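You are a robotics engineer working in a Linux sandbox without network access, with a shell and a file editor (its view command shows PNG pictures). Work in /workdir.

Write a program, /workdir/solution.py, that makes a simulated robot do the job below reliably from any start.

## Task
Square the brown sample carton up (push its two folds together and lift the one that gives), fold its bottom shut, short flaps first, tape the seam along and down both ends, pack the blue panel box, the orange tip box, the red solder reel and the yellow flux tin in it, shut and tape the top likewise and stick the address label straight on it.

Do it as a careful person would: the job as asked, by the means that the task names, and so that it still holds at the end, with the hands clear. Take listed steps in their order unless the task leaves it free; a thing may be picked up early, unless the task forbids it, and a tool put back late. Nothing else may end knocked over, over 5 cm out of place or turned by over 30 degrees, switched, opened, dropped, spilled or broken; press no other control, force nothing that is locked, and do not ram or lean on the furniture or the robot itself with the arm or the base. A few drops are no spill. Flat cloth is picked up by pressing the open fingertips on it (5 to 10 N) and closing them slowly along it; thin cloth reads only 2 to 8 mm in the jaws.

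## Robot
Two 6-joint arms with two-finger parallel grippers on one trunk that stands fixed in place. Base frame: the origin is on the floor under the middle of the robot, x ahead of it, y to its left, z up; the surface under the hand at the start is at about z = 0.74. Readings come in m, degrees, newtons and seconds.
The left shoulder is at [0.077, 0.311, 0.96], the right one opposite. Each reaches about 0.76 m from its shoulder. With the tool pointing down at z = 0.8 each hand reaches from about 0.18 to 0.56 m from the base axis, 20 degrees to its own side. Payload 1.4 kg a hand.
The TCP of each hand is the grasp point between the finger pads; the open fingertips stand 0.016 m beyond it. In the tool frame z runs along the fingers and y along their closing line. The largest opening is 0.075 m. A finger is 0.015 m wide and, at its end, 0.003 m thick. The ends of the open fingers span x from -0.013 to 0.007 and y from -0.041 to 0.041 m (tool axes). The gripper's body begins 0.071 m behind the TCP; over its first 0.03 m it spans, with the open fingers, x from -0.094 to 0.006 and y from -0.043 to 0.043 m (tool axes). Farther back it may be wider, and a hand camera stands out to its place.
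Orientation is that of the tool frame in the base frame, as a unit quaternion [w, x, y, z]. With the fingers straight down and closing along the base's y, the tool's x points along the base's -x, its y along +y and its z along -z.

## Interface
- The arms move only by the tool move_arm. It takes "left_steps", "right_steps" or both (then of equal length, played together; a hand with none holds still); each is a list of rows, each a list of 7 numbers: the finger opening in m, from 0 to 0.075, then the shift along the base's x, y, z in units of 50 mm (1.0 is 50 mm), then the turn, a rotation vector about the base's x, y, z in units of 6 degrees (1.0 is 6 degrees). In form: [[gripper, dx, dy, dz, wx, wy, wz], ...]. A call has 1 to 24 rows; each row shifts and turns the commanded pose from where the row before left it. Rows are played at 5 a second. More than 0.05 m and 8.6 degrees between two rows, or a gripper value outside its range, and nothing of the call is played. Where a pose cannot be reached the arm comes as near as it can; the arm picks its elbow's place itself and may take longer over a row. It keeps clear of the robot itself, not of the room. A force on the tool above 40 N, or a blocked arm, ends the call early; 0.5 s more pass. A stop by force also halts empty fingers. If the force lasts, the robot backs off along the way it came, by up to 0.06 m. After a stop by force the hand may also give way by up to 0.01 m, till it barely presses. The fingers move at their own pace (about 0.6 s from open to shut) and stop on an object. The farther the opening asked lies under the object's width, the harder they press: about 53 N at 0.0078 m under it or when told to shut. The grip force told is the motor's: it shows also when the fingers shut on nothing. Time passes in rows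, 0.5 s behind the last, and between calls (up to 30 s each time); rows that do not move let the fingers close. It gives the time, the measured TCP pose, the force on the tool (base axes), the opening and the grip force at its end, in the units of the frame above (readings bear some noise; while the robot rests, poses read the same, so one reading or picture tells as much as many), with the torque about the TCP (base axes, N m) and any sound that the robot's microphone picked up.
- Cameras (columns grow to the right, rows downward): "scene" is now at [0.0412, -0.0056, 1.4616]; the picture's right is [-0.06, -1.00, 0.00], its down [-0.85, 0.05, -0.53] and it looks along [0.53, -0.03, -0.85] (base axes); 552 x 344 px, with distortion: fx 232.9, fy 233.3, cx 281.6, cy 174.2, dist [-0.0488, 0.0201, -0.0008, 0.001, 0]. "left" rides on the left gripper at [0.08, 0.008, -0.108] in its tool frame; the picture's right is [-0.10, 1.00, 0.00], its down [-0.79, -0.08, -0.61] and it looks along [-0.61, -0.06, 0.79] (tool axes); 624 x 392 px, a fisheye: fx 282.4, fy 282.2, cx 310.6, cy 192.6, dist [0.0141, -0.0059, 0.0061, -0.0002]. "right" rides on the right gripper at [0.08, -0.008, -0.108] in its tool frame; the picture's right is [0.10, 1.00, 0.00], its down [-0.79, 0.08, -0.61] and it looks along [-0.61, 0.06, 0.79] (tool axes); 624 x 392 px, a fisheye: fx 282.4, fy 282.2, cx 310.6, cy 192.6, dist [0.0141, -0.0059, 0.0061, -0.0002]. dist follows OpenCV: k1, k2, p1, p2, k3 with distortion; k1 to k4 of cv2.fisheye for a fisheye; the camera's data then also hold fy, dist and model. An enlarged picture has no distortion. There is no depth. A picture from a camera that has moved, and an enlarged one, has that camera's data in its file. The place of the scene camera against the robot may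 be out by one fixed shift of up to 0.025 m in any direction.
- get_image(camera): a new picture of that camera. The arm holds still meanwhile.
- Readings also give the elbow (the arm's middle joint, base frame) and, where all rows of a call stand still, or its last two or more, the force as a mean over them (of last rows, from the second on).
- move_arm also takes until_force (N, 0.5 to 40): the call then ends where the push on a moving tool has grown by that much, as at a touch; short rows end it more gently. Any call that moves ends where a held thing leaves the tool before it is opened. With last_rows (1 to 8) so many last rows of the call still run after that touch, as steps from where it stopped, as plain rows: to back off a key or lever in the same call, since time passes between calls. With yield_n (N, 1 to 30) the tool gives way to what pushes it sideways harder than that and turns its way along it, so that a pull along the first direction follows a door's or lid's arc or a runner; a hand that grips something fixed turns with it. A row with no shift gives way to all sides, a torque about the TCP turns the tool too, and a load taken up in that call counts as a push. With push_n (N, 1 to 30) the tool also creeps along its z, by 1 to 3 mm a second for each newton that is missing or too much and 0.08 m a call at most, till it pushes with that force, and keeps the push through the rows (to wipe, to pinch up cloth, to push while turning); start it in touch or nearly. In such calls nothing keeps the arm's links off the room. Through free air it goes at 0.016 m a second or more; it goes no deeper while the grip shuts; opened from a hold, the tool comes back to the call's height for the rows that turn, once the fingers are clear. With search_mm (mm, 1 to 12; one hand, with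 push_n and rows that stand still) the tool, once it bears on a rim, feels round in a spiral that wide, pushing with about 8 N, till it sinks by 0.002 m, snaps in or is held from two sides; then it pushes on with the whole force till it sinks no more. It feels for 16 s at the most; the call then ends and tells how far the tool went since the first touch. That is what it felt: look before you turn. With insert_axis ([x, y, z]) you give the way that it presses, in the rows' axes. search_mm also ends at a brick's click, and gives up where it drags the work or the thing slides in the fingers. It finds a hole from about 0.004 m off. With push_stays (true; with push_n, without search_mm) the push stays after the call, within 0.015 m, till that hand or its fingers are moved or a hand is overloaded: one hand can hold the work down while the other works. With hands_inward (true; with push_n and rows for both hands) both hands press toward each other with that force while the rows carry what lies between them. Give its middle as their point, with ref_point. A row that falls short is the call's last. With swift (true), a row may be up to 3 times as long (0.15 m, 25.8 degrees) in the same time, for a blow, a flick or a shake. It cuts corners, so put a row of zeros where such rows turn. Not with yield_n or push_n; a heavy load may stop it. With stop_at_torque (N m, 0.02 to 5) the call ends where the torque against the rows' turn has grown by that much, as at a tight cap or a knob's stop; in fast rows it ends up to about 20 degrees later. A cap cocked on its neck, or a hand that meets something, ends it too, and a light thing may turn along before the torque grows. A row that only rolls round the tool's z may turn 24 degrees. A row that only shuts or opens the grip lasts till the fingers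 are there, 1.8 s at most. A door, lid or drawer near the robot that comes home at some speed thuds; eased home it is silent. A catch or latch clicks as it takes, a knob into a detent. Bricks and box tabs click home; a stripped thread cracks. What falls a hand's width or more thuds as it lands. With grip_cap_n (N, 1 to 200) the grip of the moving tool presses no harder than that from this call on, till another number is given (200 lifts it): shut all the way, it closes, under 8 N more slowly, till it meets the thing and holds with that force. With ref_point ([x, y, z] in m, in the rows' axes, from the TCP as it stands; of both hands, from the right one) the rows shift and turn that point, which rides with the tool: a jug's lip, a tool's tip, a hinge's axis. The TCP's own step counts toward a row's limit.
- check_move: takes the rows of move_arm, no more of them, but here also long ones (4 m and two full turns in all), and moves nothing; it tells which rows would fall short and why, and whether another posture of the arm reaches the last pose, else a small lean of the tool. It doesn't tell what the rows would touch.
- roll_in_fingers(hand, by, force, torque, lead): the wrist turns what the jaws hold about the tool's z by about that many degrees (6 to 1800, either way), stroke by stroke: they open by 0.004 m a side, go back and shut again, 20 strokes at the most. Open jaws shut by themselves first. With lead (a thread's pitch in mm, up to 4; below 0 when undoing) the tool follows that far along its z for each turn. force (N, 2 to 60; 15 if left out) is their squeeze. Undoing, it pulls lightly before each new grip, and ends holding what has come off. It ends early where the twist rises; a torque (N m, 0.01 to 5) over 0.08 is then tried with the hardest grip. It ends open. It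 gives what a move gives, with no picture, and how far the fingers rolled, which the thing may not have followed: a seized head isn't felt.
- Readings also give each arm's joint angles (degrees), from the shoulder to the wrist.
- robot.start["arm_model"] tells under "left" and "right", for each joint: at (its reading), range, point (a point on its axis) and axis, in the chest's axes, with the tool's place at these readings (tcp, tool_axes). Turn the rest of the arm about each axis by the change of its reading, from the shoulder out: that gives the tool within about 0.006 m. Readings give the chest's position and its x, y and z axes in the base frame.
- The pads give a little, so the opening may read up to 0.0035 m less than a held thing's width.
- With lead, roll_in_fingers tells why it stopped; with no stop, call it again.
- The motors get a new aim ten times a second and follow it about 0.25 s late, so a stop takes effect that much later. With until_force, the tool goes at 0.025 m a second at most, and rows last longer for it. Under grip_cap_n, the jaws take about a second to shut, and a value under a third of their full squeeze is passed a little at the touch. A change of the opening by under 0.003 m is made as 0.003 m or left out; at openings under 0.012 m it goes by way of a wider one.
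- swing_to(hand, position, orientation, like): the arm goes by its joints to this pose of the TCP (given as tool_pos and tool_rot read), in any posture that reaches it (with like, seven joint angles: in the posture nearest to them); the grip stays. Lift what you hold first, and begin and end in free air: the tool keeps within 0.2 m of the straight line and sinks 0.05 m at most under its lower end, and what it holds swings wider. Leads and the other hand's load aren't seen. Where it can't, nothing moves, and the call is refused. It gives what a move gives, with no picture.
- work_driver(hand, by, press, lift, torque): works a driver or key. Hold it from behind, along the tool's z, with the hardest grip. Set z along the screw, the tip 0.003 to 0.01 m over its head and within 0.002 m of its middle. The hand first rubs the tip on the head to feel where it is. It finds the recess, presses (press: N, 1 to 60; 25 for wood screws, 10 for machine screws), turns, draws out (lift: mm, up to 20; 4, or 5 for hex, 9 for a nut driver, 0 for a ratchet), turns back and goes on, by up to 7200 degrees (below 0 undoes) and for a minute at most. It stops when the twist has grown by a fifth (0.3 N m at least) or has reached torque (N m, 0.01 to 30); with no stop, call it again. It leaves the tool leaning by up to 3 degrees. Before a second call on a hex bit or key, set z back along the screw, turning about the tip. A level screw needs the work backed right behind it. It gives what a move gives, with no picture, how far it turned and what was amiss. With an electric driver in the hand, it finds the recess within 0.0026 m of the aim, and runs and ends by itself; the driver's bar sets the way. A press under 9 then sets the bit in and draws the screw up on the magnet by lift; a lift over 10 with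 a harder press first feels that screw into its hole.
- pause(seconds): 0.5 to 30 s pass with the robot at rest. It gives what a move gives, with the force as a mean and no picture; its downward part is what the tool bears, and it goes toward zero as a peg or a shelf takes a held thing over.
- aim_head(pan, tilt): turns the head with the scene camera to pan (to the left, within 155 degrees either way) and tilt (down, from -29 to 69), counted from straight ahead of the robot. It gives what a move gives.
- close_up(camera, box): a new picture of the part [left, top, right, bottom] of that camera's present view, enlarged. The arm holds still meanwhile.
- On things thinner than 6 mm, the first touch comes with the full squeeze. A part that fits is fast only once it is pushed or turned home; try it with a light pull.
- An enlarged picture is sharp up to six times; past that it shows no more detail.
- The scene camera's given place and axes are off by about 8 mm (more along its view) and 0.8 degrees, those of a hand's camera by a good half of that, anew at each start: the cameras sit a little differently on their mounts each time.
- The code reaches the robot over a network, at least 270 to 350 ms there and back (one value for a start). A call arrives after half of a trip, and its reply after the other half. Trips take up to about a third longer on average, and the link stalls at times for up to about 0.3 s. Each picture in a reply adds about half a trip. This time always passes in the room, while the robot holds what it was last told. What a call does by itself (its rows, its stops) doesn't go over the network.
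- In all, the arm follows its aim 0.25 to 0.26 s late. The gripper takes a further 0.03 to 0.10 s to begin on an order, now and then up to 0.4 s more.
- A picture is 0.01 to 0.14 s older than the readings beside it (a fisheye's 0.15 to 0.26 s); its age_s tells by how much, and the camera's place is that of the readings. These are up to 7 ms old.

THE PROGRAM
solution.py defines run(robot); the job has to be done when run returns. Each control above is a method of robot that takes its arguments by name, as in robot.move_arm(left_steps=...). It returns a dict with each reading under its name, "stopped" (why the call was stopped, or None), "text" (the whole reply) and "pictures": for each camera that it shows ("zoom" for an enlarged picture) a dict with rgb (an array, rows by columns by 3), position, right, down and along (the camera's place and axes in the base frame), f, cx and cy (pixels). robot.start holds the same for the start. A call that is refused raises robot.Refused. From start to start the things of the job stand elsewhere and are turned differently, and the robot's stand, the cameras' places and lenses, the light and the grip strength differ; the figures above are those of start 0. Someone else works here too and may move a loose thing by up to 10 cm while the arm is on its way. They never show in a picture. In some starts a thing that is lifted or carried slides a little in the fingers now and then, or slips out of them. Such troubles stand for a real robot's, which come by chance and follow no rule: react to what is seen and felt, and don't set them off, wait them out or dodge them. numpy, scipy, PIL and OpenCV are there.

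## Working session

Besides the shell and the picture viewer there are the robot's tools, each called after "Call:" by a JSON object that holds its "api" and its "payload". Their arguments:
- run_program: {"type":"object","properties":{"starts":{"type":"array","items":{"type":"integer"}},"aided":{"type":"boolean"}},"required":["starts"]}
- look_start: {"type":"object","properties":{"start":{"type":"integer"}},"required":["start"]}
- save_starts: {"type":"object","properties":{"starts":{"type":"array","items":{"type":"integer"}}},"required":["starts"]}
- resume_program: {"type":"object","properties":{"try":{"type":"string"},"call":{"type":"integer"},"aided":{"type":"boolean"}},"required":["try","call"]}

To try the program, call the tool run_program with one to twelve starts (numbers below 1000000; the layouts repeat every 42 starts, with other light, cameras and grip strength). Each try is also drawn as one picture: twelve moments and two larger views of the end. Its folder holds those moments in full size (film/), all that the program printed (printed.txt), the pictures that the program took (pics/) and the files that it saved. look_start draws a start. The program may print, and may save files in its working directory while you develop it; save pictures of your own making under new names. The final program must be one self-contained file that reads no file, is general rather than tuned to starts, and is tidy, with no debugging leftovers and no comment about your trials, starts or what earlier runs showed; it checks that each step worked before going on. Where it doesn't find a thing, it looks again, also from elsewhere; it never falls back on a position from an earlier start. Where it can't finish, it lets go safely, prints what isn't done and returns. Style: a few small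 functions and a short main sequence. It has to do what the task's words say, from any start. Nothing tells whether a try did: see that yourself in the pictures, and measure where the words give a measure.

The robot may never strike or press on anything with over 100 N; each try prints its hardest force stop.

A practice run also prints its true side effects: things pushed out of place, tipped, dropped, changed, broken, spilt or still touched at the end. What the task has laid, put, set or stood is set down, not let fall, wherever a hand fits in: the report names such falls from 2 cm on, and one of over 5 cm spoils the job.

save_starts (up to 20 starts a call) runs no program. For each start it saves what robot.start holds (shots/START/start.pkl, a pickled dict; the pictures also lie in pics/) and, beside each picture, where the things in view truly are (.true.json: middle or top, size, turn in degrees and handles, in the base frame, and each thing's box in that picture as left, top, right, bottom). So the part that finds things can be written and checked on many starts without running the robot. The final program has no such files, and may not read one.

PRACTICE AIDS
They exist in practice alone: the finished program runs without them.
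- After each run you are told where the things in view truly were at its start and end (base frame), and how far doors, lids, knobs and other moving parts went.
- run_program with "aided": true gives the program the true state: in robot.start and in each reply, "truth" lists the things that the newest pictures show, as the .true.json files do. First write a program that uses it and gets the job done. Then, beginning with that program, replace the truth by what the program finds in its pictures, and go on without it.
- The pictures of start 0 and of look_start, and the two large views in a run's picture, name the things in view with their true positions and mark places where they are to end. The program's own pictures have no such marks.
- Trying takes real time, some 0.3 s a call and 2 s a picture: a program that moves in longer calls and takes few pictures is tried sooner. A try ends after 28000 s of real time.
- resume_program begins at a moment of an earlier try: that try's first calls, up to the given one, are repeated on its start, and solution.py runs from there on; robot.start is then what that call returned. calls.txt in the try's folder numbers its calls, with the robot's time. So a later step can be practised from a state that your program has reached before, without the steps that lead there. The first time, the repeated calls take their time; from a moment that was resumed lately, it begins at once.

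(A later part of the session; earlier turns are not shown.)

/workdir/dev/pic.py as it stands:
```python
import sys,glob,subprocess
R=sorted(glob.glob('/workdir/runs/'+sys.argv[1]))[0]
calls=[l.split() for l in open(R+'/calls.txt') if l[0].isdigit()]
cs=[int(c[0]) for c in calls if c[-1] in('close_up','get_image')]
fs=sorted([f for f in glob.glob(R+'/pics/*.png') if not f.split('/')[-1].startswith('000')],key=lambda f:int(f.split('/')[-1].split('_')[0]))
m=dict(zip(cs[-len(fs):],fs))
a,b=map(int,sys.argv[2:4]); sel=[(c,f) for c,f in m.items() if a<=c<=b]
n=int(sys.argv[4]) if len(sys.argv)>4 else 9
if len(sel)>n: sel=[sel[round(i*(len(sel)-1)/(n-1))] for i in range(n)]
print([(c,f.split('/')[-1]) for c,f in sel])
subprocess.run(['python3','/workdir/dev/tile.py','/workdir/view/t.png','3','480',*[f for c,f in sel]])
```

View /workdir/view/t.png

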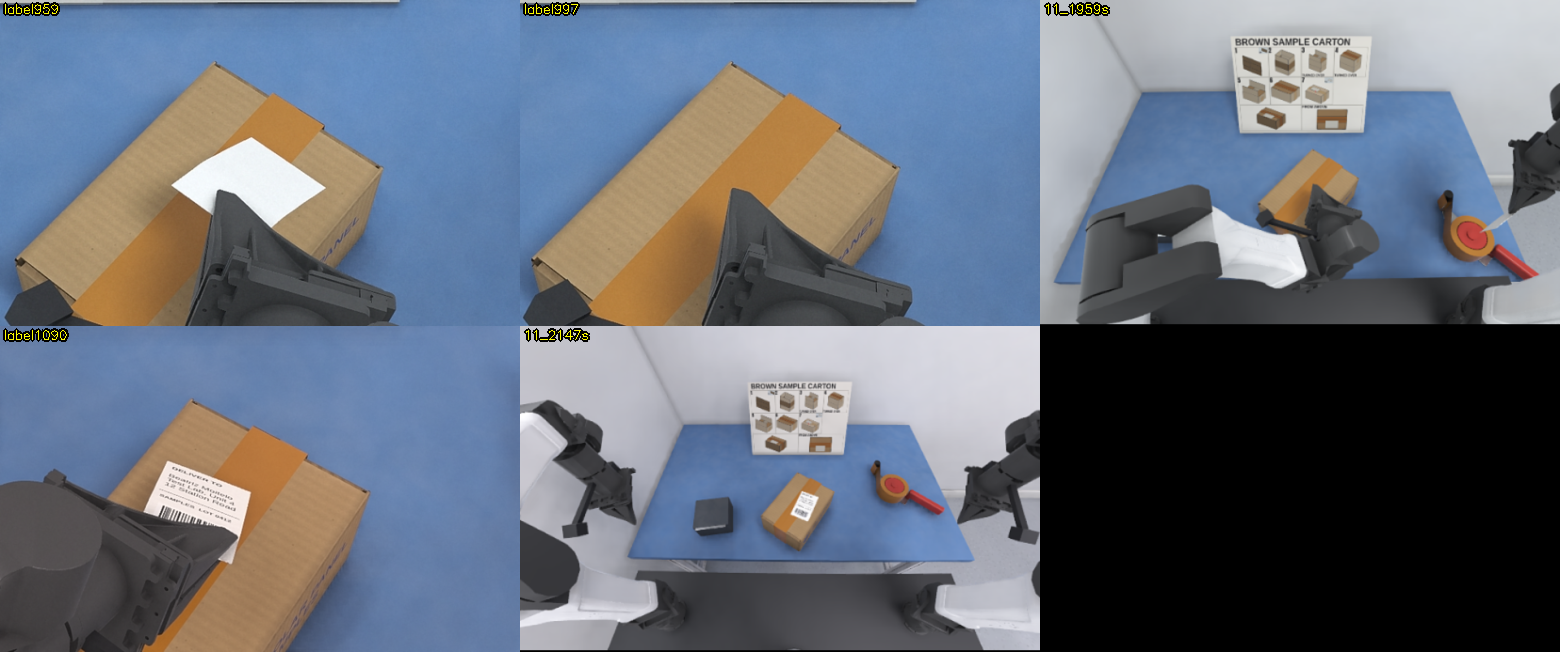

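```bash
cd /workdir; cat dev/dbg.py | head -220; cat dev/x3.py; cat dev/y1.py; cat dev/res; sed -n '921,956p' runs/145_start27/calls.txt | tr '\n' ';'
```

```text
# ---- development hooks
import pickle, time, traceback
np.set_printoptions(precision=4, suppress=True, linewidth=220)
class D: n=0; warn=0; truth={}; fresh={}; pics=[]; hist={}; t=0; keep=0; tag=''
def log(*a):
    s=' '.join(str(np.round(x,4)) if isinstance(x,(np.ndarray,float)) else '(%.3f,%.3f,%.0f,%.0f)'%x if isinstance(x,Spot) else str(x) for x in a)
    open('log.txt','a').write(s+'\n')
def mm(v): return np.round(np.asarray(v)*1000).astype(int)
_call=Arms.call
def call(s,name,**k):
    r=_call(s,name,**k); D.n+=1; D.t=r.get('t',D.t)
    T={t['name'].replace('brown sample carton','C'):t for t in r.get('truth',[])}
    if r.get('pictures'):
        D.fresh=T; D.truth.update(T)
        if D.keep:
            for pic in r['pictures'].values(): D.pics.append(dict(n=D.n,tag=D.tag,pic=pic,truth=T,reading={k:v for k,v in s.reading.items() if k not in('pictures','text','truth','arm_model')}))
    extra=[l for l in r['text'].split('\n') if not l.startswith(('left_','right_','chest','head','t: ','left joints','right joints','truth','stops so far','hardest press'))]
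    if extra and name not in('close_up','get_image') and extra!=['heard: rip']: D.warn+=1; D.warn<40 and log('  !',D.n,name,str(extra).replace('; the commanded pose is now the measured one','').replace(' (the readings are from after the stop)','').replace(', approached as far as the arm can','')[:200])
    return r
Arms.call=call
def st(a,tag=''):
    o=[f'#{D.n} t={D.t}',tag]
    for h in SIDE:
        if h in a.aim: o+=[h[0].upper(),mm(a.point(h,a.aim[h].at)),'e',mm(a.point(h,a.aim[h].at)-a.aim[h].point),'F',np.round(a.reading[h+'_ft_force']).astype(int),'w',a.width(h)]
    log(*o)
def ct():
    c=D.fresh.get('C'); o=[]
    if c: o+=['C',c['centre'],c['yaw'],c['tilt']]
    o+=[''.join(w[0] for w in k.split()[1:])+'=%d'%t['now'] for k,t in sorted(D.fresh.items()) if 'now' in t]
    log('    true',*o)
def dump(): pickle.dump(D.pics,open('pics.pkl','wb'))
def true_spot(name,T=None):
    T=T or D.truth; t=T.get({CARTON:'C',GUN:'red tape gun'}.get(name,name))
    if not t: return None
    s=Spot(*t['centre'][:2],t['yaw'])
    return s.shifted(.075) if name==CARTON else s
def errors(b):
    o=[]
    for n,s in b.spots.items():
        t=true_spot(n); p=b.kinds[n].period
        o.append(n.split()[-1]+(' ?' if not t else ' %d,%d,%d'%(*mm(s.at()-t.at())[:2],wrap(s.yaw-t.yaw,p) if p else 0)))
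    return ' | '.join(o)
def mark(b,name):
    a=b.arms; robot=a.robot; a.robot=None; a.reading={k:v for k,v in a.reading.items() if k not in('pictures','truth','arm_model')}
    w=b.whole; keep=w.colour,w.picture; w.hue=None; w.colour=np.zeros(w.colour.shape,np.uint8); w.picture={k:v for k,v in w.picture.items() if k!='rgb'}
    det=b.__dict__.pop('detail',None)
    import io,zlib
    class P(pickle.Pickler):
        def persistent_id(s,o): return o.__name__ if isinstance(o,type) and globals().get(o.__name__) is o else None
    f=io.BytesIO(); P(f).dump((D.n,b)); D.hist[name]=(D.n,zlib.compress(f.getvalue())); a.robot=robot; w.colour,w.picture=keep; b.detail=det
    pickle.dump(D.hist,open('state.pkl','wb')); log('== %s  call %d  t=%.0f'%(name,D.n,D.t))
def unmark(blob,robot=None):
    import io,zlib
    class U(pickle.Unpickler):
        def persistent_load(s,n): return globals()[n]
    D.n,b=U(io.BytesIO(zlib.decompress(blob))).load(); b.arms.robot=robot; return b
def carton_truth(b):
    T=D.fresh; k=b.kinds[CARTON]; c=T.get('C')
    if not c: return None
    if isinstance(k,Flat): return true_spot(CARTON,T)
    if isinstance(k,Tube): return Spot(*c['centre'][:2],c['yaw'])
    t=T.get('C inside')
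    if k is LYING or k==LYING: return Spot(*c['centre'][:2],wrap(c['yaw']+90,180)-90).shifted(0,-.0375)
    if 'C left wall' in T and 'C right wall' in T:
        l,r=vec(*T['C left wall']['centre']),vec(*T['C right wall']['centre']); return Spot(*((l+r)/2)[:2],angle_of(*(r-l)[:2]))
    if t: return Spot(*t['top'][:2],t['yaw'])
_find=Bench.find
def find(b,name):
    s=_find(b,name); t=carton_truth(b) if name==CARTON else true_spot(name,D.fresh); p=b.kinds[name].period
    o=['#%d t=%.0f'%(D.n,D.t),'find',name.split()[-1],'(%.3f,%.3f,%.0f,%.0f)'%s,'m%.2f'%b.misfit(name,s)]
    if t: o+=['err %d,%d,%d'%(*mm(s.at()-t.at())[:2],wrap(s.yaw-t.yaw,p) if p else 0)]
    if name==CARTON and D.fresh: o+=['tilt',D.fresh.get('C',{}).get('tilt')]+[''.join(w[0] for w in k.split()[1:])+'=%d'%t['now'] for k,t in sorted(D.fresh.items()) if 'now' in t]
    log(*o); return s
Bench.find=find
_match=Bench.match
def match(b,name,*a):
    s=_match(b,name,*a)
    if s is None: log('   no match',name)
    return s
Bench.match=match
def V(f,v=1):
    def g(b):
        D.verbose=v
        try: f(b)
        finally: D.verbose=0
    return g
_together=together
def together(way,*a,**k):
    r=_together(way,*a,**k)
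    if r[1]<.4 and 'at_folds' not in way.__qualname__: log('  low comfort',way.__qualname__.split('.')[0],'%.2f'%r[1])
    return r
_either=either
def either(way,*a,**k):
    r=_either(way,*a,**k)
    if r[1]<.4 and 'grasping' not in way.__qualname__: log('  low comfort',way.__qualname__.split('.')[0],'%.2f'%r[1])
    return r
def peek(b,tag='',point=None,half=.19):
    b.close(b.spots[CARTON].at(z=.1) if point is None else point,half); st(b.arms,tag); ct()
RESUME=None
def steps(robot,STEPS):
    import base64
    global RESUME
    t=time.time(); b=None; names=[n for n,_ in STEPS]
    try:
        if RESUME:
            def off(e):
                r=unmark(base64.b64decode(e[1])).arms.reading
                return sum(norm(vec(*r[k])-robot.start[k]) for k in('left_tool_pos','right_tool_pos'))+1e-4*abs(r['t']-robot.start.get('t',0))
            RESUME=min(RESUME,key=off)
            b=unmark(base64.b64decode(RESUME[1]),robot); b.arms.reading={**b.arms.reading,**robot.start}; STEPS=STEPS[names.index(RESUME[0])+1:] if RESUME[0] in names else STEPS
        else: b=Bench(Arms(robot)); b.calibrate(); b.survey(); log(b.fix,'edges',mm([b.near,b.far,b.left,b.right])); mark(b,'survey')
        for name,f in STEPS:
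            D.tag=name; D.b=b; f(b); mark(b,name)
    except Exception: log(traceback.format_exc()[-700:])
    log('real %.0f sim %.0f calls %d'%(time.time()-t,D.t,D.n)); dump()
def why(hand,aims,obstacles,load=None):
    c=comfort(hand,aims,obstacles,load); i=int(c.argmin()); aim=aims[i]; q=joints(hand,aim); m=np.minimum(q-LOW,HIGH-q)
    if m.min()/14<=c[i]+1e-6: return '%s[%d] %.2f J%d=%.0f'%(hand[0],i,c[i],m.argmin()+1,q[m.argmin()])
    best=min(obstacles+TRUNK,key=lambda box: comfort(hand,[aim],[box],load)[0]+1e-6*(box is not TRUNK[0])); tool=hand_balls(aim.grip)
    if load is not None: tool=np.vstack([tool,load])
    B=arm_balls(hand,q,tool); g=best.gap(B); k=int((g+np.r_[np.full(13,-.03),-np.minimum(.2*(TIP[2]-tool[:,2]),.022)]).argmin())
    return '%s[%d] %.2f %s gap %d to %s'%(hand[0],i,c[i],'link%d'%k if k<13 else 'tool%s'%mm(tool[k-13,:3]),g[k]*1000,mm(best.middle))
_glide=Arms.glide
def glide(a,*S,**k):
    if D.split and len(S)>1: return all([glide(a,s,**k) for s in S])
    r=_glide(a,*S,**k); s=S[-1]
    if D.verbose>1: D.b.close(D.b.spots[CARTON].at(z=.08),.2)
    if D.verbose:
        o=['#%d'%D.n]
        for h in s: o+=[h[0].upper(),mm(a.point(h,s[h].at)-s[h].point),np.round(a.reading[h+'_ft_force']).astype(int),'w%d'%(a.width(h)*1000)]
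        for h in s if D.joints else (): o+=['q',np.round(joints(h,s[h])).astype(int),np.round(np.delete(a.reading[h+'_joint angles'],2)).astype(int),'lead',np.round(a.lead[h],1)]
        if D.verbose>1: o+=[mm(D.fresh.get('C',{}).get('centre',[0,0])[:2]),D.fresh.get('C',{}).get('yaw'),D.fresh.get('C',{}).get('tilt')]+[''.join(w[0] for w in k.split()[1:])+'=%d'%t['now'] for k,t in sorted(D.fresh.items()) if 'now' in t and abs(t['now'])>1.5]
        if D.zs: o+=['%s=%d'%(''.join(w[0] for w in k.split()),round(t['centre'][2]*1000-740)) for k,t in sorted(D.fresh.items()) if k.startswith('C ') and 'centre' in t]
        log(*o)
    return r
Arms.glide=glide; D.verbose=0; D.joints=0; D.split=0; D.zs=0
def overlay(view,looks,name):
    im=view.picture['rgb'][...,::-1].copy()
    for c,solids in looks:
        for s in solids: cv2.polylines(im,[cv2.convexHull(view.project(s).astype(np.int32))],True,(0,255,0),1)
    cv2.imwrite(name,im)
_fit=View.fit
def fit(v,looks,*a):
    r=_fit(v,looks,*a)
    if 'roller_error' in looks.__qualname__: overlay(v,looks(r),'ov%d.png'%D.n); log('   roller',mm(r[:2]),r[2])
    return r
View.fit=fit
def flip(b): b.spots[CARTON]=b.spots[CARTON].shifted(turn=-180)
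def shot(b,half=.13): b.close(b.spots[CARTON].at(z=.12),half); cv2.imwrite('shot%d.png'%D.n,b.detail.picture['rgb'][...,::-1])
_unmark=unmark
def unmark(blob,robot=None):
    b=_unmark(blob,robot); b.__dict__.pop('misfit',0)
    b.kinds.update({k:v for k,v in ITEMS.items()})
    if not hasattr(b,'far'): b.far=b.back+.21
    if robot and not hasattr(b,'drawings'):
        b.arms.reading={**b.arms.reading,**robot.start}; b.kinds[GUN]=Gun(); b.gun_rest=b.spots.get(GUN)
        b.drawings=[1.2*p-.2*p.mean(0) for p in b.wide().blobs('card tape orange',TABLE,[Spot(b.back-.5,0,0).block(1,2,0).corners()])]
    if robot and not hasattr(b,'tables'):
        b.tables={'scene':b.table,**{h:table_colour(robot.get_image(camera=h)['pictures'][h]) for h in SIDE}}; D.n+=2
    return b
_m2=Bench.match
def m2(b,name,view,g):
    s=_m2(b,name,view,g)
    if view.fisheye:
        overlay(view,b.kinds[name].looks(s or g[0]),'ov%d.png'%D.n)
        if s: log('   hand sees',name.split()[0],mm(s.at()-g[0].at())[:2],'%.0f'%(s.yaw-g[0].yaw))
    return s
Bench.match=m2
_lic=lies_in_carton
def lies_in_carton(b,h,name):
    r=_lic(b,h,name); t=D.fresh.get(name); sp=b.spots[CARTON]
    log('   in carton',name.split()[0],r,*([mm((vec(*t['centre'])-sp.at())@sp.axes),'yaw %.0f'%wrap(t['yaw']-sp.yaw,180),'tilt',t.get('tilt')] if t else [])); return r
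_taped=taped
def taped(b):
    r=_taped(b); sp=b.spots[CARTON]; v=b.detail
    log('   taped',r,[int(100*min(norm(v.hue_at([on_top(b,sp,x,y)])-v.hue_at([on_top(b,sp,x,s) for s in(-.05,.05)])) for y in(-.011,.011))) for x in np.linspace(-.1,.1,11)]); return r
_g2=Arms.glide
def g2(a,*S,**k):
    n=len(a.sounds); r=_g2(a,*S,**k)
    if D.roll and 'right' in S[-1]:
        aim=S[-1]['right']; sp=D.b.spots[CARTON]; o=on_top(D.b,sp); A=sp.axes; x=[]
        if D.roll>1:
            D.b.close(sp.at(.1,0,D.b.kinds[CARTON].rim),.09); cv2.imwrite('r%d.png'%D.n,D.b.detail.picture['rgb'][...,::-1]); c=carton_truth(D.b); g=D.fresh.get('red tape gun')
            x=['C',mm((c.at()-sp.at())@A)[:2] if c else '','G',mm((vec(*g['centre'])-o)@A) if g else '']
        log('#%d'%D.n,'aim',mm((aim.point-o)@A),'at',mm((a.point('right',aim.at)-o)@A),'F',np.round(vec(*a.reading['right_ft_force'])@A).astype(int),a.sounds[n:].replace('heard: ',''),*x)
    return r
Arms.glide=g2; D.roll=0; D.rollv=0
_rt=roll_tape
def roll_tape(b,s):
    D.roll=D.rollv
    try: return _rt(b,s)
    finally: D.roll=0
_print=print
def print(*a): log('  PRINT',*a); _print(*a)
_hs=gun_seen
def gun_seen(b,s,h):
    r=_hs(b,s,h); log('   handle seen',mm((r.at()-s.at())@s.axes)[:2]); return r
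_stay=Bench.stayed
def stayed(b,n,s):
    r=_stay(b,n,s)
    if b.spots[n] is s: log('   PRINT kept old spot',n,'%.3f'%b.misfit(n,s))
    elif not r: log('   moved',n,mm(b.spots[n].apart(s)),'%.3f'%b.misfit(n,s))
    return r
Bench.stayed=stayed
_sc=scooping
def scooping(b,f):
    r=_sc(b,f)
    if f is not b.spots[FEEDER]: return r
    pass; a=r[0][2]['left'].axes; log('   scoop %.2f'%r[1],'slope %.0f'%np.degrees(np.arccos(abs(a[2,1]))),np.round(r[2].axes[:,(0,2)].T,1)[:,:2].ravel()); return r
_hl=label_in_hand
def label_in_hand(b,h):
    r=_hl(b,h); t=D.fresh.get('address label',{}); cv2.imwrite('label%d.png'%D.n,b.detail.picture['rgb'][...,::-1])
    log('   label skew in hand',r and (np.round(np.degrees(rotvec(h.axes@r.axes.T))[2],1),mm((h.tcp+h.axes@TIP)-(r.tcp+r.axes@TIP))[1]),t.get('centre'),t.get('yaw',0)+135,t.get('tilt')); return r
_ffg=find_fallen_gun
def find_fallen_gun(b):
    _ffg(b); t=D.fresh.get('red tape gun',{}); log('   PRINT fallen gun',b.kinds[GUN],b.spots[GUN],t.get('centre'),t.get('yaw'),t.get('tilt'))
    cv2.imwrite('gun%d.png'%D.n,b.detail.picture['rgb'][...,::-1])
_sh=shear
def run(robot):
    steps(robot,[(n,shots(f)) for n,(_,f) in zip(NAMES,STEPS)])
D.rollv=1
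def trial(b):
    a=b.arms; a.sent={h:(PARKED[h].tcp,PARKED[h].axes,0.) for h in SIDE}; a.aim=dict(PARKED)
    name='blue panel box'; b.spots[name]=Spot(.726,.275,-16); b.find(name); b.spots[CARTON]=b.spots[CARTON]._replace(bend=-45); b.find(CARTON)
    drag(b,name,vec(-.02,0,.038),.045*X,4); b.park()
    D.verbose=1; _bw(b,'left',name); D.verbose=0
    pick(b,'left',name); st(a)
_bw=bring_within_reach
def run(robot): steps(robot,[('over',0),('pack',trial)])
#!/bin/bash
# res "<run prefix>:<mark> ..." <runner files...>: solution.py that goes on from any of these marks
cd /workdir; P=$1; shift
python3 - $P <<'PY'
import sys,pickle,base64,glob
o=[]
for a in sys.argv[1:]:
    r,m=a.split(':'); R=sorted(glob.glob('runs/'+r+'*'))[0]
    n,blob,*t=pickle.load(open(R+'/state.pkl','rb'))[m]
    o.append((m,base64.b64encode(blob).decode())); print(R,m,'call',n)
open('dev/_state.py','w').write('RESUME=%r\n'%(o,))
PY
dev/mk dev/dbg.py dev/_state.py "$@"
921 1814.1 s close_up;922 1814.7 s close_up;923 1817.0 s move_arm;924 1818.1 s move_arm;925 1826.2 s move_arm;926 1826.7 s close_up;927 1827.3 s get_image;928 1827.8 s close_up;929 1828.5 s close_up;930 1834.6 s move_arm;931 1836.3 s move_arm;932 1836.6 s close_up;933 1837.2 s get_image;934 1837.8 s close_up;935 1838.5 s close_up;936 1839.2 s close_up;937 1845.6 s move_arm;938 1848.2 s move_arm;939 1848.6 s close_up;940 1850.6 s move_arm;941 1851.8 s move_arm;942 1853.3 s move_arm;943 1854.6 s move_arm;944 1855.8 s move_arm;945 1857.0 s move_arm;946 1858.0 s move_arm;947 1859.4 s move_arm;948 1860.7 s move_arm;949 1861.9 s move_arm;950 1863.0 s move_arm;951 1864.8 s move_arm;952 1869.1 s move_arm;953 1874.8 s move_arm;954 1877.5 s move_arm;955 1877.9 s close_up;956 1880.7 s move_arm;
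```

```bash
cd /workdir; python3 dev/pic.py 145_start27 921 956 12; cp view/t.png view/t1.png;  python3 dev/pic.py 145_start28 1073 1091 8; cp view/t.png view/t2.png; cat src/d_things.py | sed -n '1,140p'
```

```text
[(921, '984_zoom.png'), (922, '985_zoom.png'), (926, '989_zoom.png'), (927, '990_scene.png'), (928, '991_zoom.png'), (929, '992_zoom.png'), (933, '996_scene.png'), (934, '997_zoom.png'), (935, '998_zoom.png'), (936, '999_zoom.png'), (939, '1002_zoom.png'), (955, '1018_zoom.png')]
[(1073, '1138_zoom.png'), (1074, '1139_zoom.png'), (1078, '1143_zoom.png'), (1086, '1151_zoom.png'), (1090, '1155_zoom.png')]


# ---------------------------------------------------------------- the things

LENGTH, WIDTH, HEIGHT, FLAP = .227, .157, .1, .075      # the carton's outside
BOTTOM_UP, UPRIGHT = .171, .1                           # the height of its upper creases
CARTON, GUN, FEEDER = 'carton', 'tape gun', 'label feeder'


class Spot(NamedTuple):
    """Where a thing stands on the table, how it is turned, and how far the carton's creases are bent."""
    x: float
    y: float
    yaw: float
    bend: float = 0.

    @property
    def axes(self):
        return spin(2, self.yaw)

    def at(self, x=0., y=0., z=0.):
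        return vec(self.x, self.y, TABLE) + self.axes @ vec(x, y, z)

    def shifted(self, x=0., y=0., turn=0.):
        return Spot(*self.at(x, y)[:2], self.yaw + turn, self.bend)

    def toward(self, other, part):
        return Spot(*(vec(*self) + part * (vec(*other) - self)))

    def apart(self, other):
        """How far a point a hand's width from the middle is from its place in the other spot."""
        return norm(self.at() - other.at()) + .1 * abs(np.radians(self.yaw - other.yaw))

    def box(self, x, y, z):
        """The box over these three ranges of the thing's own axes."""
        low, high = np.transpose([x, y, z])
        return Box(self.at(*(low + high) / 2), (high - low) / 2, self.axes)

    def block(self, length, width, height):
        return self.box((-length / 2, length / 2), (-width / 2, width / 2), (0, height))

    def drum(self, radius, heights, x=0., y=0.):
        rim = spin(2, np.arange(0, 360, 20))[..., 0] * radius
        return np.vstack([self.at(x, y, z) + rim for z in heights])


class Item(NamedTuple):
    colour: str
    size: tuple
    period: int             # the turn after which it looks the same; 0 if it is round
    bends = ()              # bends to try, from the least to the most, if it has creases

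    def boxes(self, spot):
        return [spot.block(*self.size)]

    def looks(self, spot):
        solid = spot.block(*self.size).corners() if self.period else spot.drum(self.size[0] / 2, (0, self.size[2]))
        return [(self.colour, [solid])]


class Reel(Item):
    """Its winding mirrors what is around it, so only the upper flange has colours to go by."""

    def looks(self, spot):
        radius, top = self.size[0] / 2, self.size[2]
        return [('white', [spot.drum(.018, [top])]), (self.colour, [spot.drum(radius, [top])]), ('', [spot.drum(radius, (0, top))])]


class Gun(NamedTuple):
    """x runs from the handle to the roller. It lies on its side, unless a fall has left it rolled about x."""
    roll: int = 0
    colour, size, period, bends = 'red', (.3, .125, .055), 360, ()

    def pose(self, spot):
        """Where the gun's own origin and axes are."""
        pitch, height = {90: (-6.7, .046), -90: (-20.6, .049)}.get(self.roll, (0, .029))
        axes = spot.axes @ spin(1, pitch) @ spin(0, self.roll)
        return spot.at(z=height) - .029 * axes[:, 2], axes

    def boxes(self, spot):
        origin, axes = self.pose(spot)
        return [Box(origin + axes @ np.mean(ranges, 1), np.ptp(ranges, 1) / 2, axes) for ranges in (
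            ((-.154, -.02), (-.03, -.004), (0, .045)), ((-.018, .092), (-.035, .05), (0, .058)),
            ((-.005, .08), (-.048, .063), (0, .058)), ((.08, .154), (-.063, -.02), (0, .055)))]

    def looks(self, spot):
        origin, axes = self.pose(spot)
        own, front = Spot(0, 0, 0), axes[:, 2] @ (1.46 * Z - origin) > 0
        band = np.array([own.at(x, y, z) for x, y in ((.13, -.0555), (.086, .032)) for z in (.005, .053)])
        plate = np.array([own.at(x, y) for x, y in ((-.035, -.035), (-.035, .024), (.064, .028), (.141, -.042))])
        parts = [
            ('white grey', [plate] * (not front)),
            ('red', [own.box((-.1535, -.03), (-.028, -.006), (.014, .044)).corners(), own.drum(.034, (.055 * front,), .037, .0075)]),
            ('dark', [own.drum(.0125, (.054 * front,), .141, -.05)]),
            ('tape orange', [own.drum(.055, (.005, .053), .037, .0075), own.drum(.0125, (.005, .053), .141, -.05), band])]
        return [(colours, [origin + (solid - own.at()) @ axes.T for solid in solids]) for colours, solids in parts]


class Feeder(NamedTuple):
    """The label hangs over its edge toward -y."""
    loaded: bool = True
    colour, size, period, bends = 'dark', (.12, .118, .075), 360, ()

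    def boxes(self, spot):
        return [spot.block(*self.size), spot.box((-.031, .031), (-.083, 0), (.07, .076))]

    def looks(self, spot):
        return [('white', [spot.box((-.031, .031), (-.083, .017), (.074, .075)).corners()])] * self.loaded + [
            ('dark', [spot.box((-.059, .059), (-.05, .059), (0, .075)).corners()])]


class Flat:
    """The carton as it comes; the fold that gives is toward +x, and the bottom flaps are toward -y."""
    colour, size, period, bends = 'card', (.372, .246, .008), 180, ()

    def boxes(self, spot):
        return [spot.block(*self.size)]

    def looks(self, spot):
        return [('card', [spot.block(*self.size).corners()])]


class Tube:
    """The opened carton on its side; bend is the angle of its short walls to the table."""
    colour, size, period, bends = 'card', (.33, .246, .157), 180, (2, 45, 90, 120)

    def boxes(self, spot):
        shift, height = .152 * cos(spot.bend), .152 * sin(spot.bend) + .005
        return [spot.box((part * shift - .114 + min(0, shift / 3), part * shift + .114 + max(0, shift / 3)),
                         (-.123, .123), (part * height, (part + 1 / 3) * height)) for part in (0, 1 / 3, 2 / 3)]

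    def looks(self, spot):
        floor = spot.block(LENGTH, .246, .004 + .004 * cos(spot.bend)).corners()
        return [('card', [np.vstack([floor, floor + spot.axes @ vec(cos(spot.bend), 0, sin(spot.bend)) * .153])])]


class Sleeve:
    """The opened carton on its end, with no flap folded; bend is the angle between its walls."""
    colour, size, period, bends, rim = 'card', (.3, .2, .246), 180, (25, 60, 90, 125), BOTTOM_UP
```

View /workdir/view/t1.png

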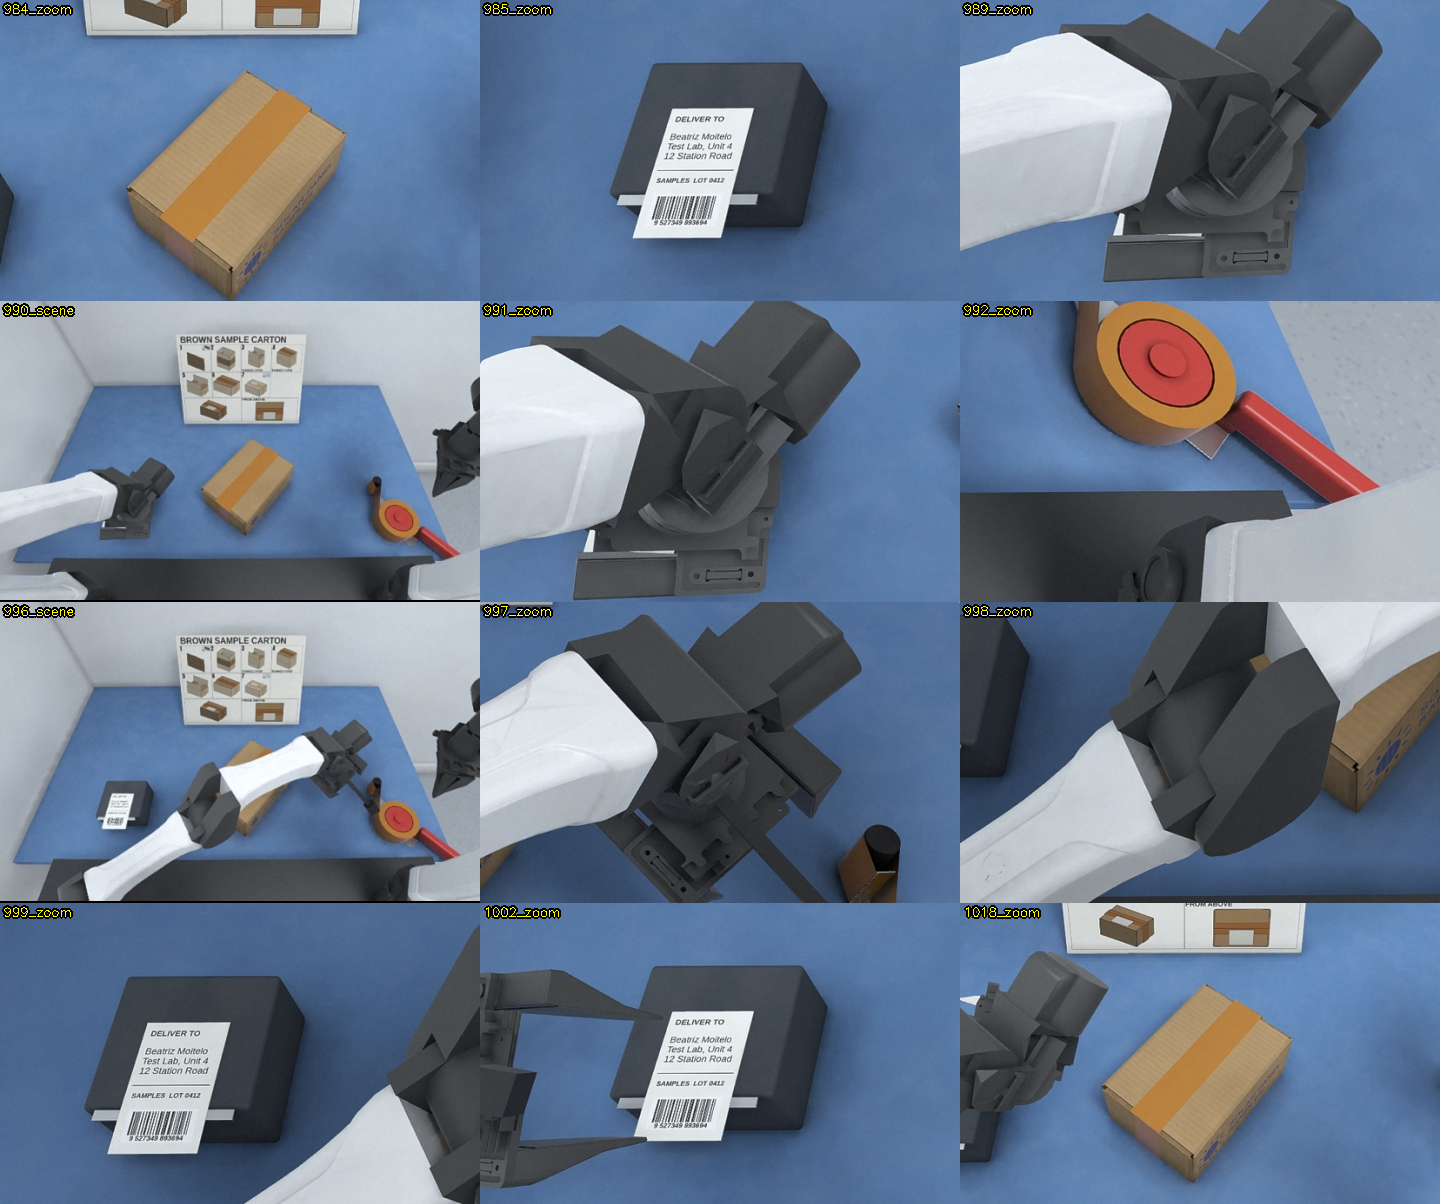

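View /workdir/view/t2.png

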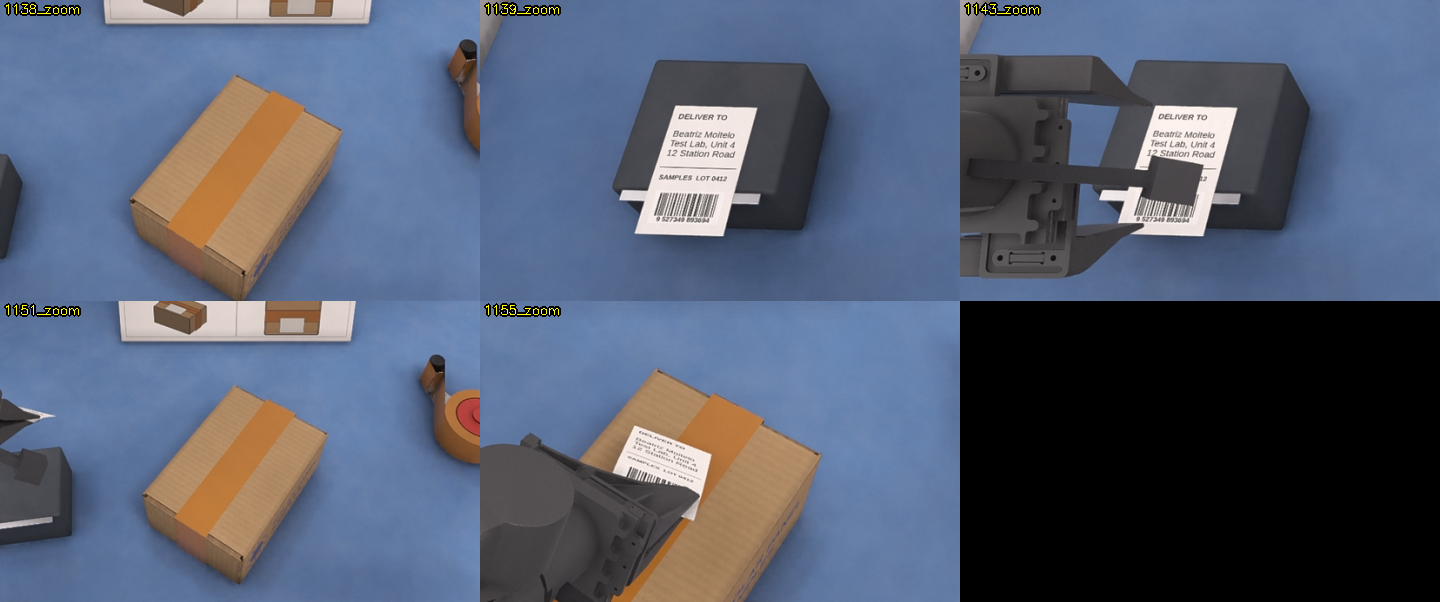

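```bash
cd /workdir; cat src/k_pack.py; sed -n '/== over/,$p' runs/145_start20/log.txt | cut -c1-200 | head -70; grep -n "yellow\|tin" runs/145_start20/log.txt | head
```

```text
# ---------------------------------------------------------------- packing

GRASP = TIP - vec(.003, 0, .012)                        # where the middle of a held item is
# How far past the carton's middle each item goes, and the tool's tilt there. The tall box keeps clear of the flaps' arcs.
SLOTS = {'blue panel box': (.014, 6), 'red solder reel': (.068, 24), 'yellow flux tin': (.068, 24),
         'orange tip box': (.04, 15)}


def packing_list(bench):
    """Each item with its hand and its row in the carton: 1 is the far one, -1 the near one."""
    from_left = sorted(SLOTS, key=lambda name: -bench.spots[name].y)
    return [(name, hand, row) for hand, names in zip(SIDE, (from_left[:2], from_left[2:]))
            for name, row in zip(sorted(names, key=list(SLOTS).index), (1, -1))]


def grasping(hand, name, spot, obstacles):
    """The easiest stages from above the item to around it, and their score."""
    def way(hand, turn, more, lean):
        x = heading(spot.yaw + turn) if kind.period else spin(2, turn) @ -out
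        aim = Aim(spot.at(z=.02 + lean / 4000), leaning(x, SLOTS[name][1] + more, out, lean), min(.075, kind.size[1] + .03), GRASP)
        return [aim.moved(.06 * (Z - aim.axes[:, 2])), aim.moved(.022 * (Z - aim.axes[:, 2])), aim]

    kind, out = ITEMS[name], outward(hand, spot.at())
    return either(way, obstacles, (0, 180) if kind.period else (0, 25, -25, 50, -50, 80, -80),
                  (0, 10, -10, 20, -20), (0, 8, 400 * kind.size[2]), hands=[hand])


def bring_within_reach(bench, hand, name):
    """Drags the item till the hand can take it."""
    def ease(spot):
        return np.clip(grasping(hand, name, spot, bench.obstacles(name))[1], -.3, .8)

    def worth(shift):
        end = spot._replace(x=spot.x + shift[0], y=spot.y + shift[1])
        room = bench.room(spot.at(z=.01) + np.outer((.4, .7, 1), shift), name) - kind.size[0] / 2
        return ease(end) - shift @ outward(hand, spot.at()) - 2 * norm(shift) - 9 * (room < .005 or not bench.holds(end))

    kind = ITEMS[name]
    for _ in range(3):
        spot = bench.spots[name]
        if ease(spot) > .4:
            return
        shift = max((length * heading(way) for length in (.04, .07, .11) for way in range(0, 360, 30)), key=worth)
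        drag(bench, name, vec(0, 0, kind.size[2]) - .005 * unit(shift) @ spot.axes, shift, 4)


def carried(aim, start, end):
    """The aim, moved along with a thing that goes from one spot to another."""
    turn = end.axes @ start.axes.T
    return aim._replace(point=end.at() + turn @ (aim.point - start.at()), axes=turn @ aim.axes)


def holds_item(bench, hand):
    return bench.arms.width(hand) > .015


def pick(bench, hand, name):
    """Lifts the item. Returns where it lay, and the hand's aims on the way down to it."""
    arms = bench.arms
    for _ in range(5):
        bench.park()
        bench.find(name)
        bring_within_reach(bench, hand, name)
        spot = bench.spots[name]
        above, near, at = (stage[hand] for stage in grasping(hand, name, spot, bench.obstacles(name))[0])
        bench.go({hand: above})
        arms.follow({hand: near}, within=.003)
        seen = bench.match(name, bench.from_hand(hand), [spot])
        if seen and seen.apart(spot) < .045:
            across = unit(at.axes[:, 1] * vec(1, 1, 0))
            between = Spot(*(spot.at() + across * (across @ (seen.at() - spot.at())))[:2], seen.yaw)
            arms.follow(*({hand: carried(aim, spot, between)} for aim in (near, at)), within=.003, limit=6, tries=2)
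            arms.grip(hand, 0, grip_cap_n=25)
            arms.wait(1)
            if holds_item(bench, hand):
                arms.load[hand] = np.r_[GRASP, ITEMS[name].size[0] / 2][None]
                arms.glide({hand: at.moved(.08 * Z).opened(0)})
                del bench.spots[name]
                return spot, [above, near, at]
        arms.let_go(hand, .075)
    raise Trouble('the %s cannot be gripped' % name)


def set_down(bench, hand, aims):
    """Lowers the held item through the aims till it rests, and comes back the same way. False if it was lost."""
    arms = bench.arms
    *way, last = ({hand: aim.opened(0)} for aim in aims)
    bench.go(way[0])
    held = holds_item(bench, hand) and arms.follow(*way, tries=2, limit=7)
    if held:
        arms.glide({hand: last[hand].pressing(-3 * Z)}, step=.005)
    held = held and holds_item(bench, hand)
    width = min(.075, arms.width(hand) + .012)
    arms.let_go(hand, width, .03)
    arms.grip(hand, width, grip_cap_n=200)
    del arms.load[hand]
    arms.glide(*({hand: stage[hand].opened(width)} for stage in way[1::-1]))
    return held


def clear_behind(bench):
    """Moves aside the items that the carton would hide or shield at its work spot."""
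    def ease(spot):
        sight = beads(spot.at(), bench.whole.origin, ITEMS[name].size[1] / 2, 40)
        seen = .5 + min(box.gap(sight).min() for box in carton) / .1
        return min(seen, grasping(hand, name, spot, bench.obstacles(name, CARTON) + carton)[1], .8)

    def worth(goal):
        reach = comfort(hand, [carried(aim, start, goal) for aim in aims], bench.obstacles()).min()
        return min(ease(goal), reach) + 3 * min(bench.room(goal.at(z=.01)[None]), .1) - .5 * norm(goal.at() - start.at())

    for name, hand, _ in packing_list(bench):
        carton = OPEN_TOP.boxes(work_spot(bench, -90)._replace(bend=-45))
        if abs(bench.spots[name].y) < .2 and ease(bench.spots[name]) < .4:
            start, aims = pick(bench, hand, name)
            goals = [Spot(x, y, start.yaw + angle_of(*outward(hand, vec(x, y, 0))[:2]) - angle_of(*outward(hand, start.at())[:2]))
                     for x in np.arange(.3, .7, .04) for y in SIDE[hand] * np.arange(.14, .52, .04)]
            goal = max(filter(bench.holds, goals), key=worth)
            set_down(bench, hand, [carried(aim, start, goal) for aim in aims])
            bench.spots[name] = goal
            bench.park()
            bench.find(name)


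def placing(bench, hand, name, row, spot):
    """The stages from above the carton to its floor."""
    def way(hand, more_tilt, more_lean):
        def aim(height, early, across):
            axes = leaning(side.axes[:, 0], tilt + early * more_tilt, away, 9 * row * across + early * more_lean)
            return Aim(side.at(-past, 0, height) + .028 * row * across * away, axes, 0., GRASP)
        return [aim(.225, 1, 0), aim(.13, .6, 0), aim(.08, .15, .7), aim(.045, 0, 1), aim(.026, 0, 1)]

    side, (past, tilt) = facing(spot, hand), SLOTS[name]
    away = -SIDE[hand] * side.axes[:, 1]
    return way(hand, *easiest(hand, way, bench.obstacles(CARTON), (0, 12, 24), (10, 18, 26))[0])


def lies_in_carton(bench, hand, name):
    """Whether the camera of the hand above the carton sees the item's colour in it."""
    view = bench.from_hand(hand)
    return view.share([bench.spots[CARTON].block(LENGTH, WIDTH, .04).corners()], ITEMS[name].colour.split()[0]) > .01


def pack(bench):
    splay(bench)
    for name, hand, row in packing_list(bench):
        for _ in range(3):
            spot, _ = pick(bench, hand, name)
            above, *aims = placing(bench, hand, name, row, bench.spots[CARTON])
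            bench.go({hand: above})
            done = set_down(bench, hand, placing(bench, hand, name, row, bench.find(CARTON)))
            if lies_in_carton(bench, hand, name) or done:
                break
            bench.spots[name] = spot
        else:
            raise Trouble('the %s is not in the carton' % name)
    bench.park()
    bench.find(CARTON)
== over  call 520  t=999
#524 t=1011 find carton (0.379,-0.019,-93,4) m0.03 err 0,2,1 tilt 90 btf=0 bw=92 ftf=0 lbf=90 ltf=0 lw=87 rbf=92 rtf=0 rw=87
#531 t=1022 find carton (0.395,-0.020,-91,4) m0.03 err 0,3,1 tilt 90 btf=0 bw=92 ftf=0 lbf=90 ltf=0 lw=87 rbf=92 rtf=0 rw=87
#534 t=1034 find carton (0.397,-0.021,-92,4) m0.01 err 2,1,0 tilt 90 btf=0 bw=92 ftf=0 lbf=90 ltf=0 lw=87 rbf=92 rtf=0 rw=87
#553 t=1078 find carton (0.395,-0.027,-92,-38) m0.04 err -3,3,0 tilt 90 btf=0 ftf=0 lbf=90 ltf=-45 lw=87 rbf=92 rtf=-45 rw=87
#556 t=1087 find box (0.550,0.302,-169,0) m0.10 err -4,-4,2
   hand sees blue [-4  8] -4
#570 t=1112 find carton (0.398,-0.028,-93,-39) m0.02 err 0,2,0 tilt 90 bbf=90 btf=0 bw=92 fbf=90 ftf=0 ltf=-45 lw=87 rtf=-45 rw=87
   in carton blue True [14 28 25] yaw 5 tilt 3
#588 t=1143 find reel (0.449,0.491,-90,0) m0.01 err -2,-9,0
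   hand sees red [-5 13] 0
#600 t=1167 find carton (0.398,-0.028,-92,-38) m0.02 err 0,5,0 tilt 90 bbf=90 btf=0 bw=92 fbf=90 ftf=0 lbf=89 ltf=-45 lw=87 rtf=-45
   in carton red True [ 69 -35  23] yaw -86 tilt 0
#615 t=1192 find tin (0.748,-0.250,-90,0) m0.02 err -9,3,0
#617 t=1199 find tin (0.748,-0.250,-90,0) m0.04 err -9,3,0
#624 t=1212 find tin (0.717,-0.255,-90,0) m0.04 err 0,-1,0
#626 t=1218 find tin (0.717,-0.254,-90,0) m0.09 err 0,0,0
  ! 630 move_arm ['stopped in row 4 (right hand): the force on the tool passed its limit at 40 N']
^^^
  File "solution.py", line 2005, in pack
    spot, _ = pick(bench, hand, name)
              ~~~~^^^^^^^^^^^^^^^^^^^
  File "solution.py", line 1920, in pick
    bring_within_reach(bench, hand, name)
    ~~~~~~~~~~~~~~~~~~^^^^^^^^^^^^^^^^^^^
  File "solution.py", line 1901, in bring_within_reach
    drag(bench, name, vec(0, 0, kind.size[2]) - .005 * unit(shift) @ spot.axes, shift, 4)
    ~~~~^^^^^^^^^^^^^^^^^^^^^^^^^^^^^^^^^^^^^^^^^^^^^^^^^^^^^^^^^^^^^^^^^^^^^^^^^^^^^^^^^
  File "solution.py", line 1069, in drag
    error = bench.arms.feel(hand, touch)
  File "solution.py", line 400, in feel
    raise Trouble('the %s arm was stopped' % hand)
<run_path>.Trouble: the right arm was stopped

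real 1233 sim 1224 calls 630
7:#32 t=46 find tin (0.748,-0.249,-90,0) m0.02 err -9,4,0
168:#615 t=1192 find tin (0.748,-0.250,-90,0) m0.02 err -9,3,0
169:#617 t=1199 find tin (0.748,-0.250,-90,0) m0.04 err -9,3,0
170:#624 t=1212 find tin (0.717,-0.255,-90,0) m0.04 err 0,-1,0
171:#626 t=1218 find tin (0.717,-0.254,-90,0) m0.09 err 0,0,0
```

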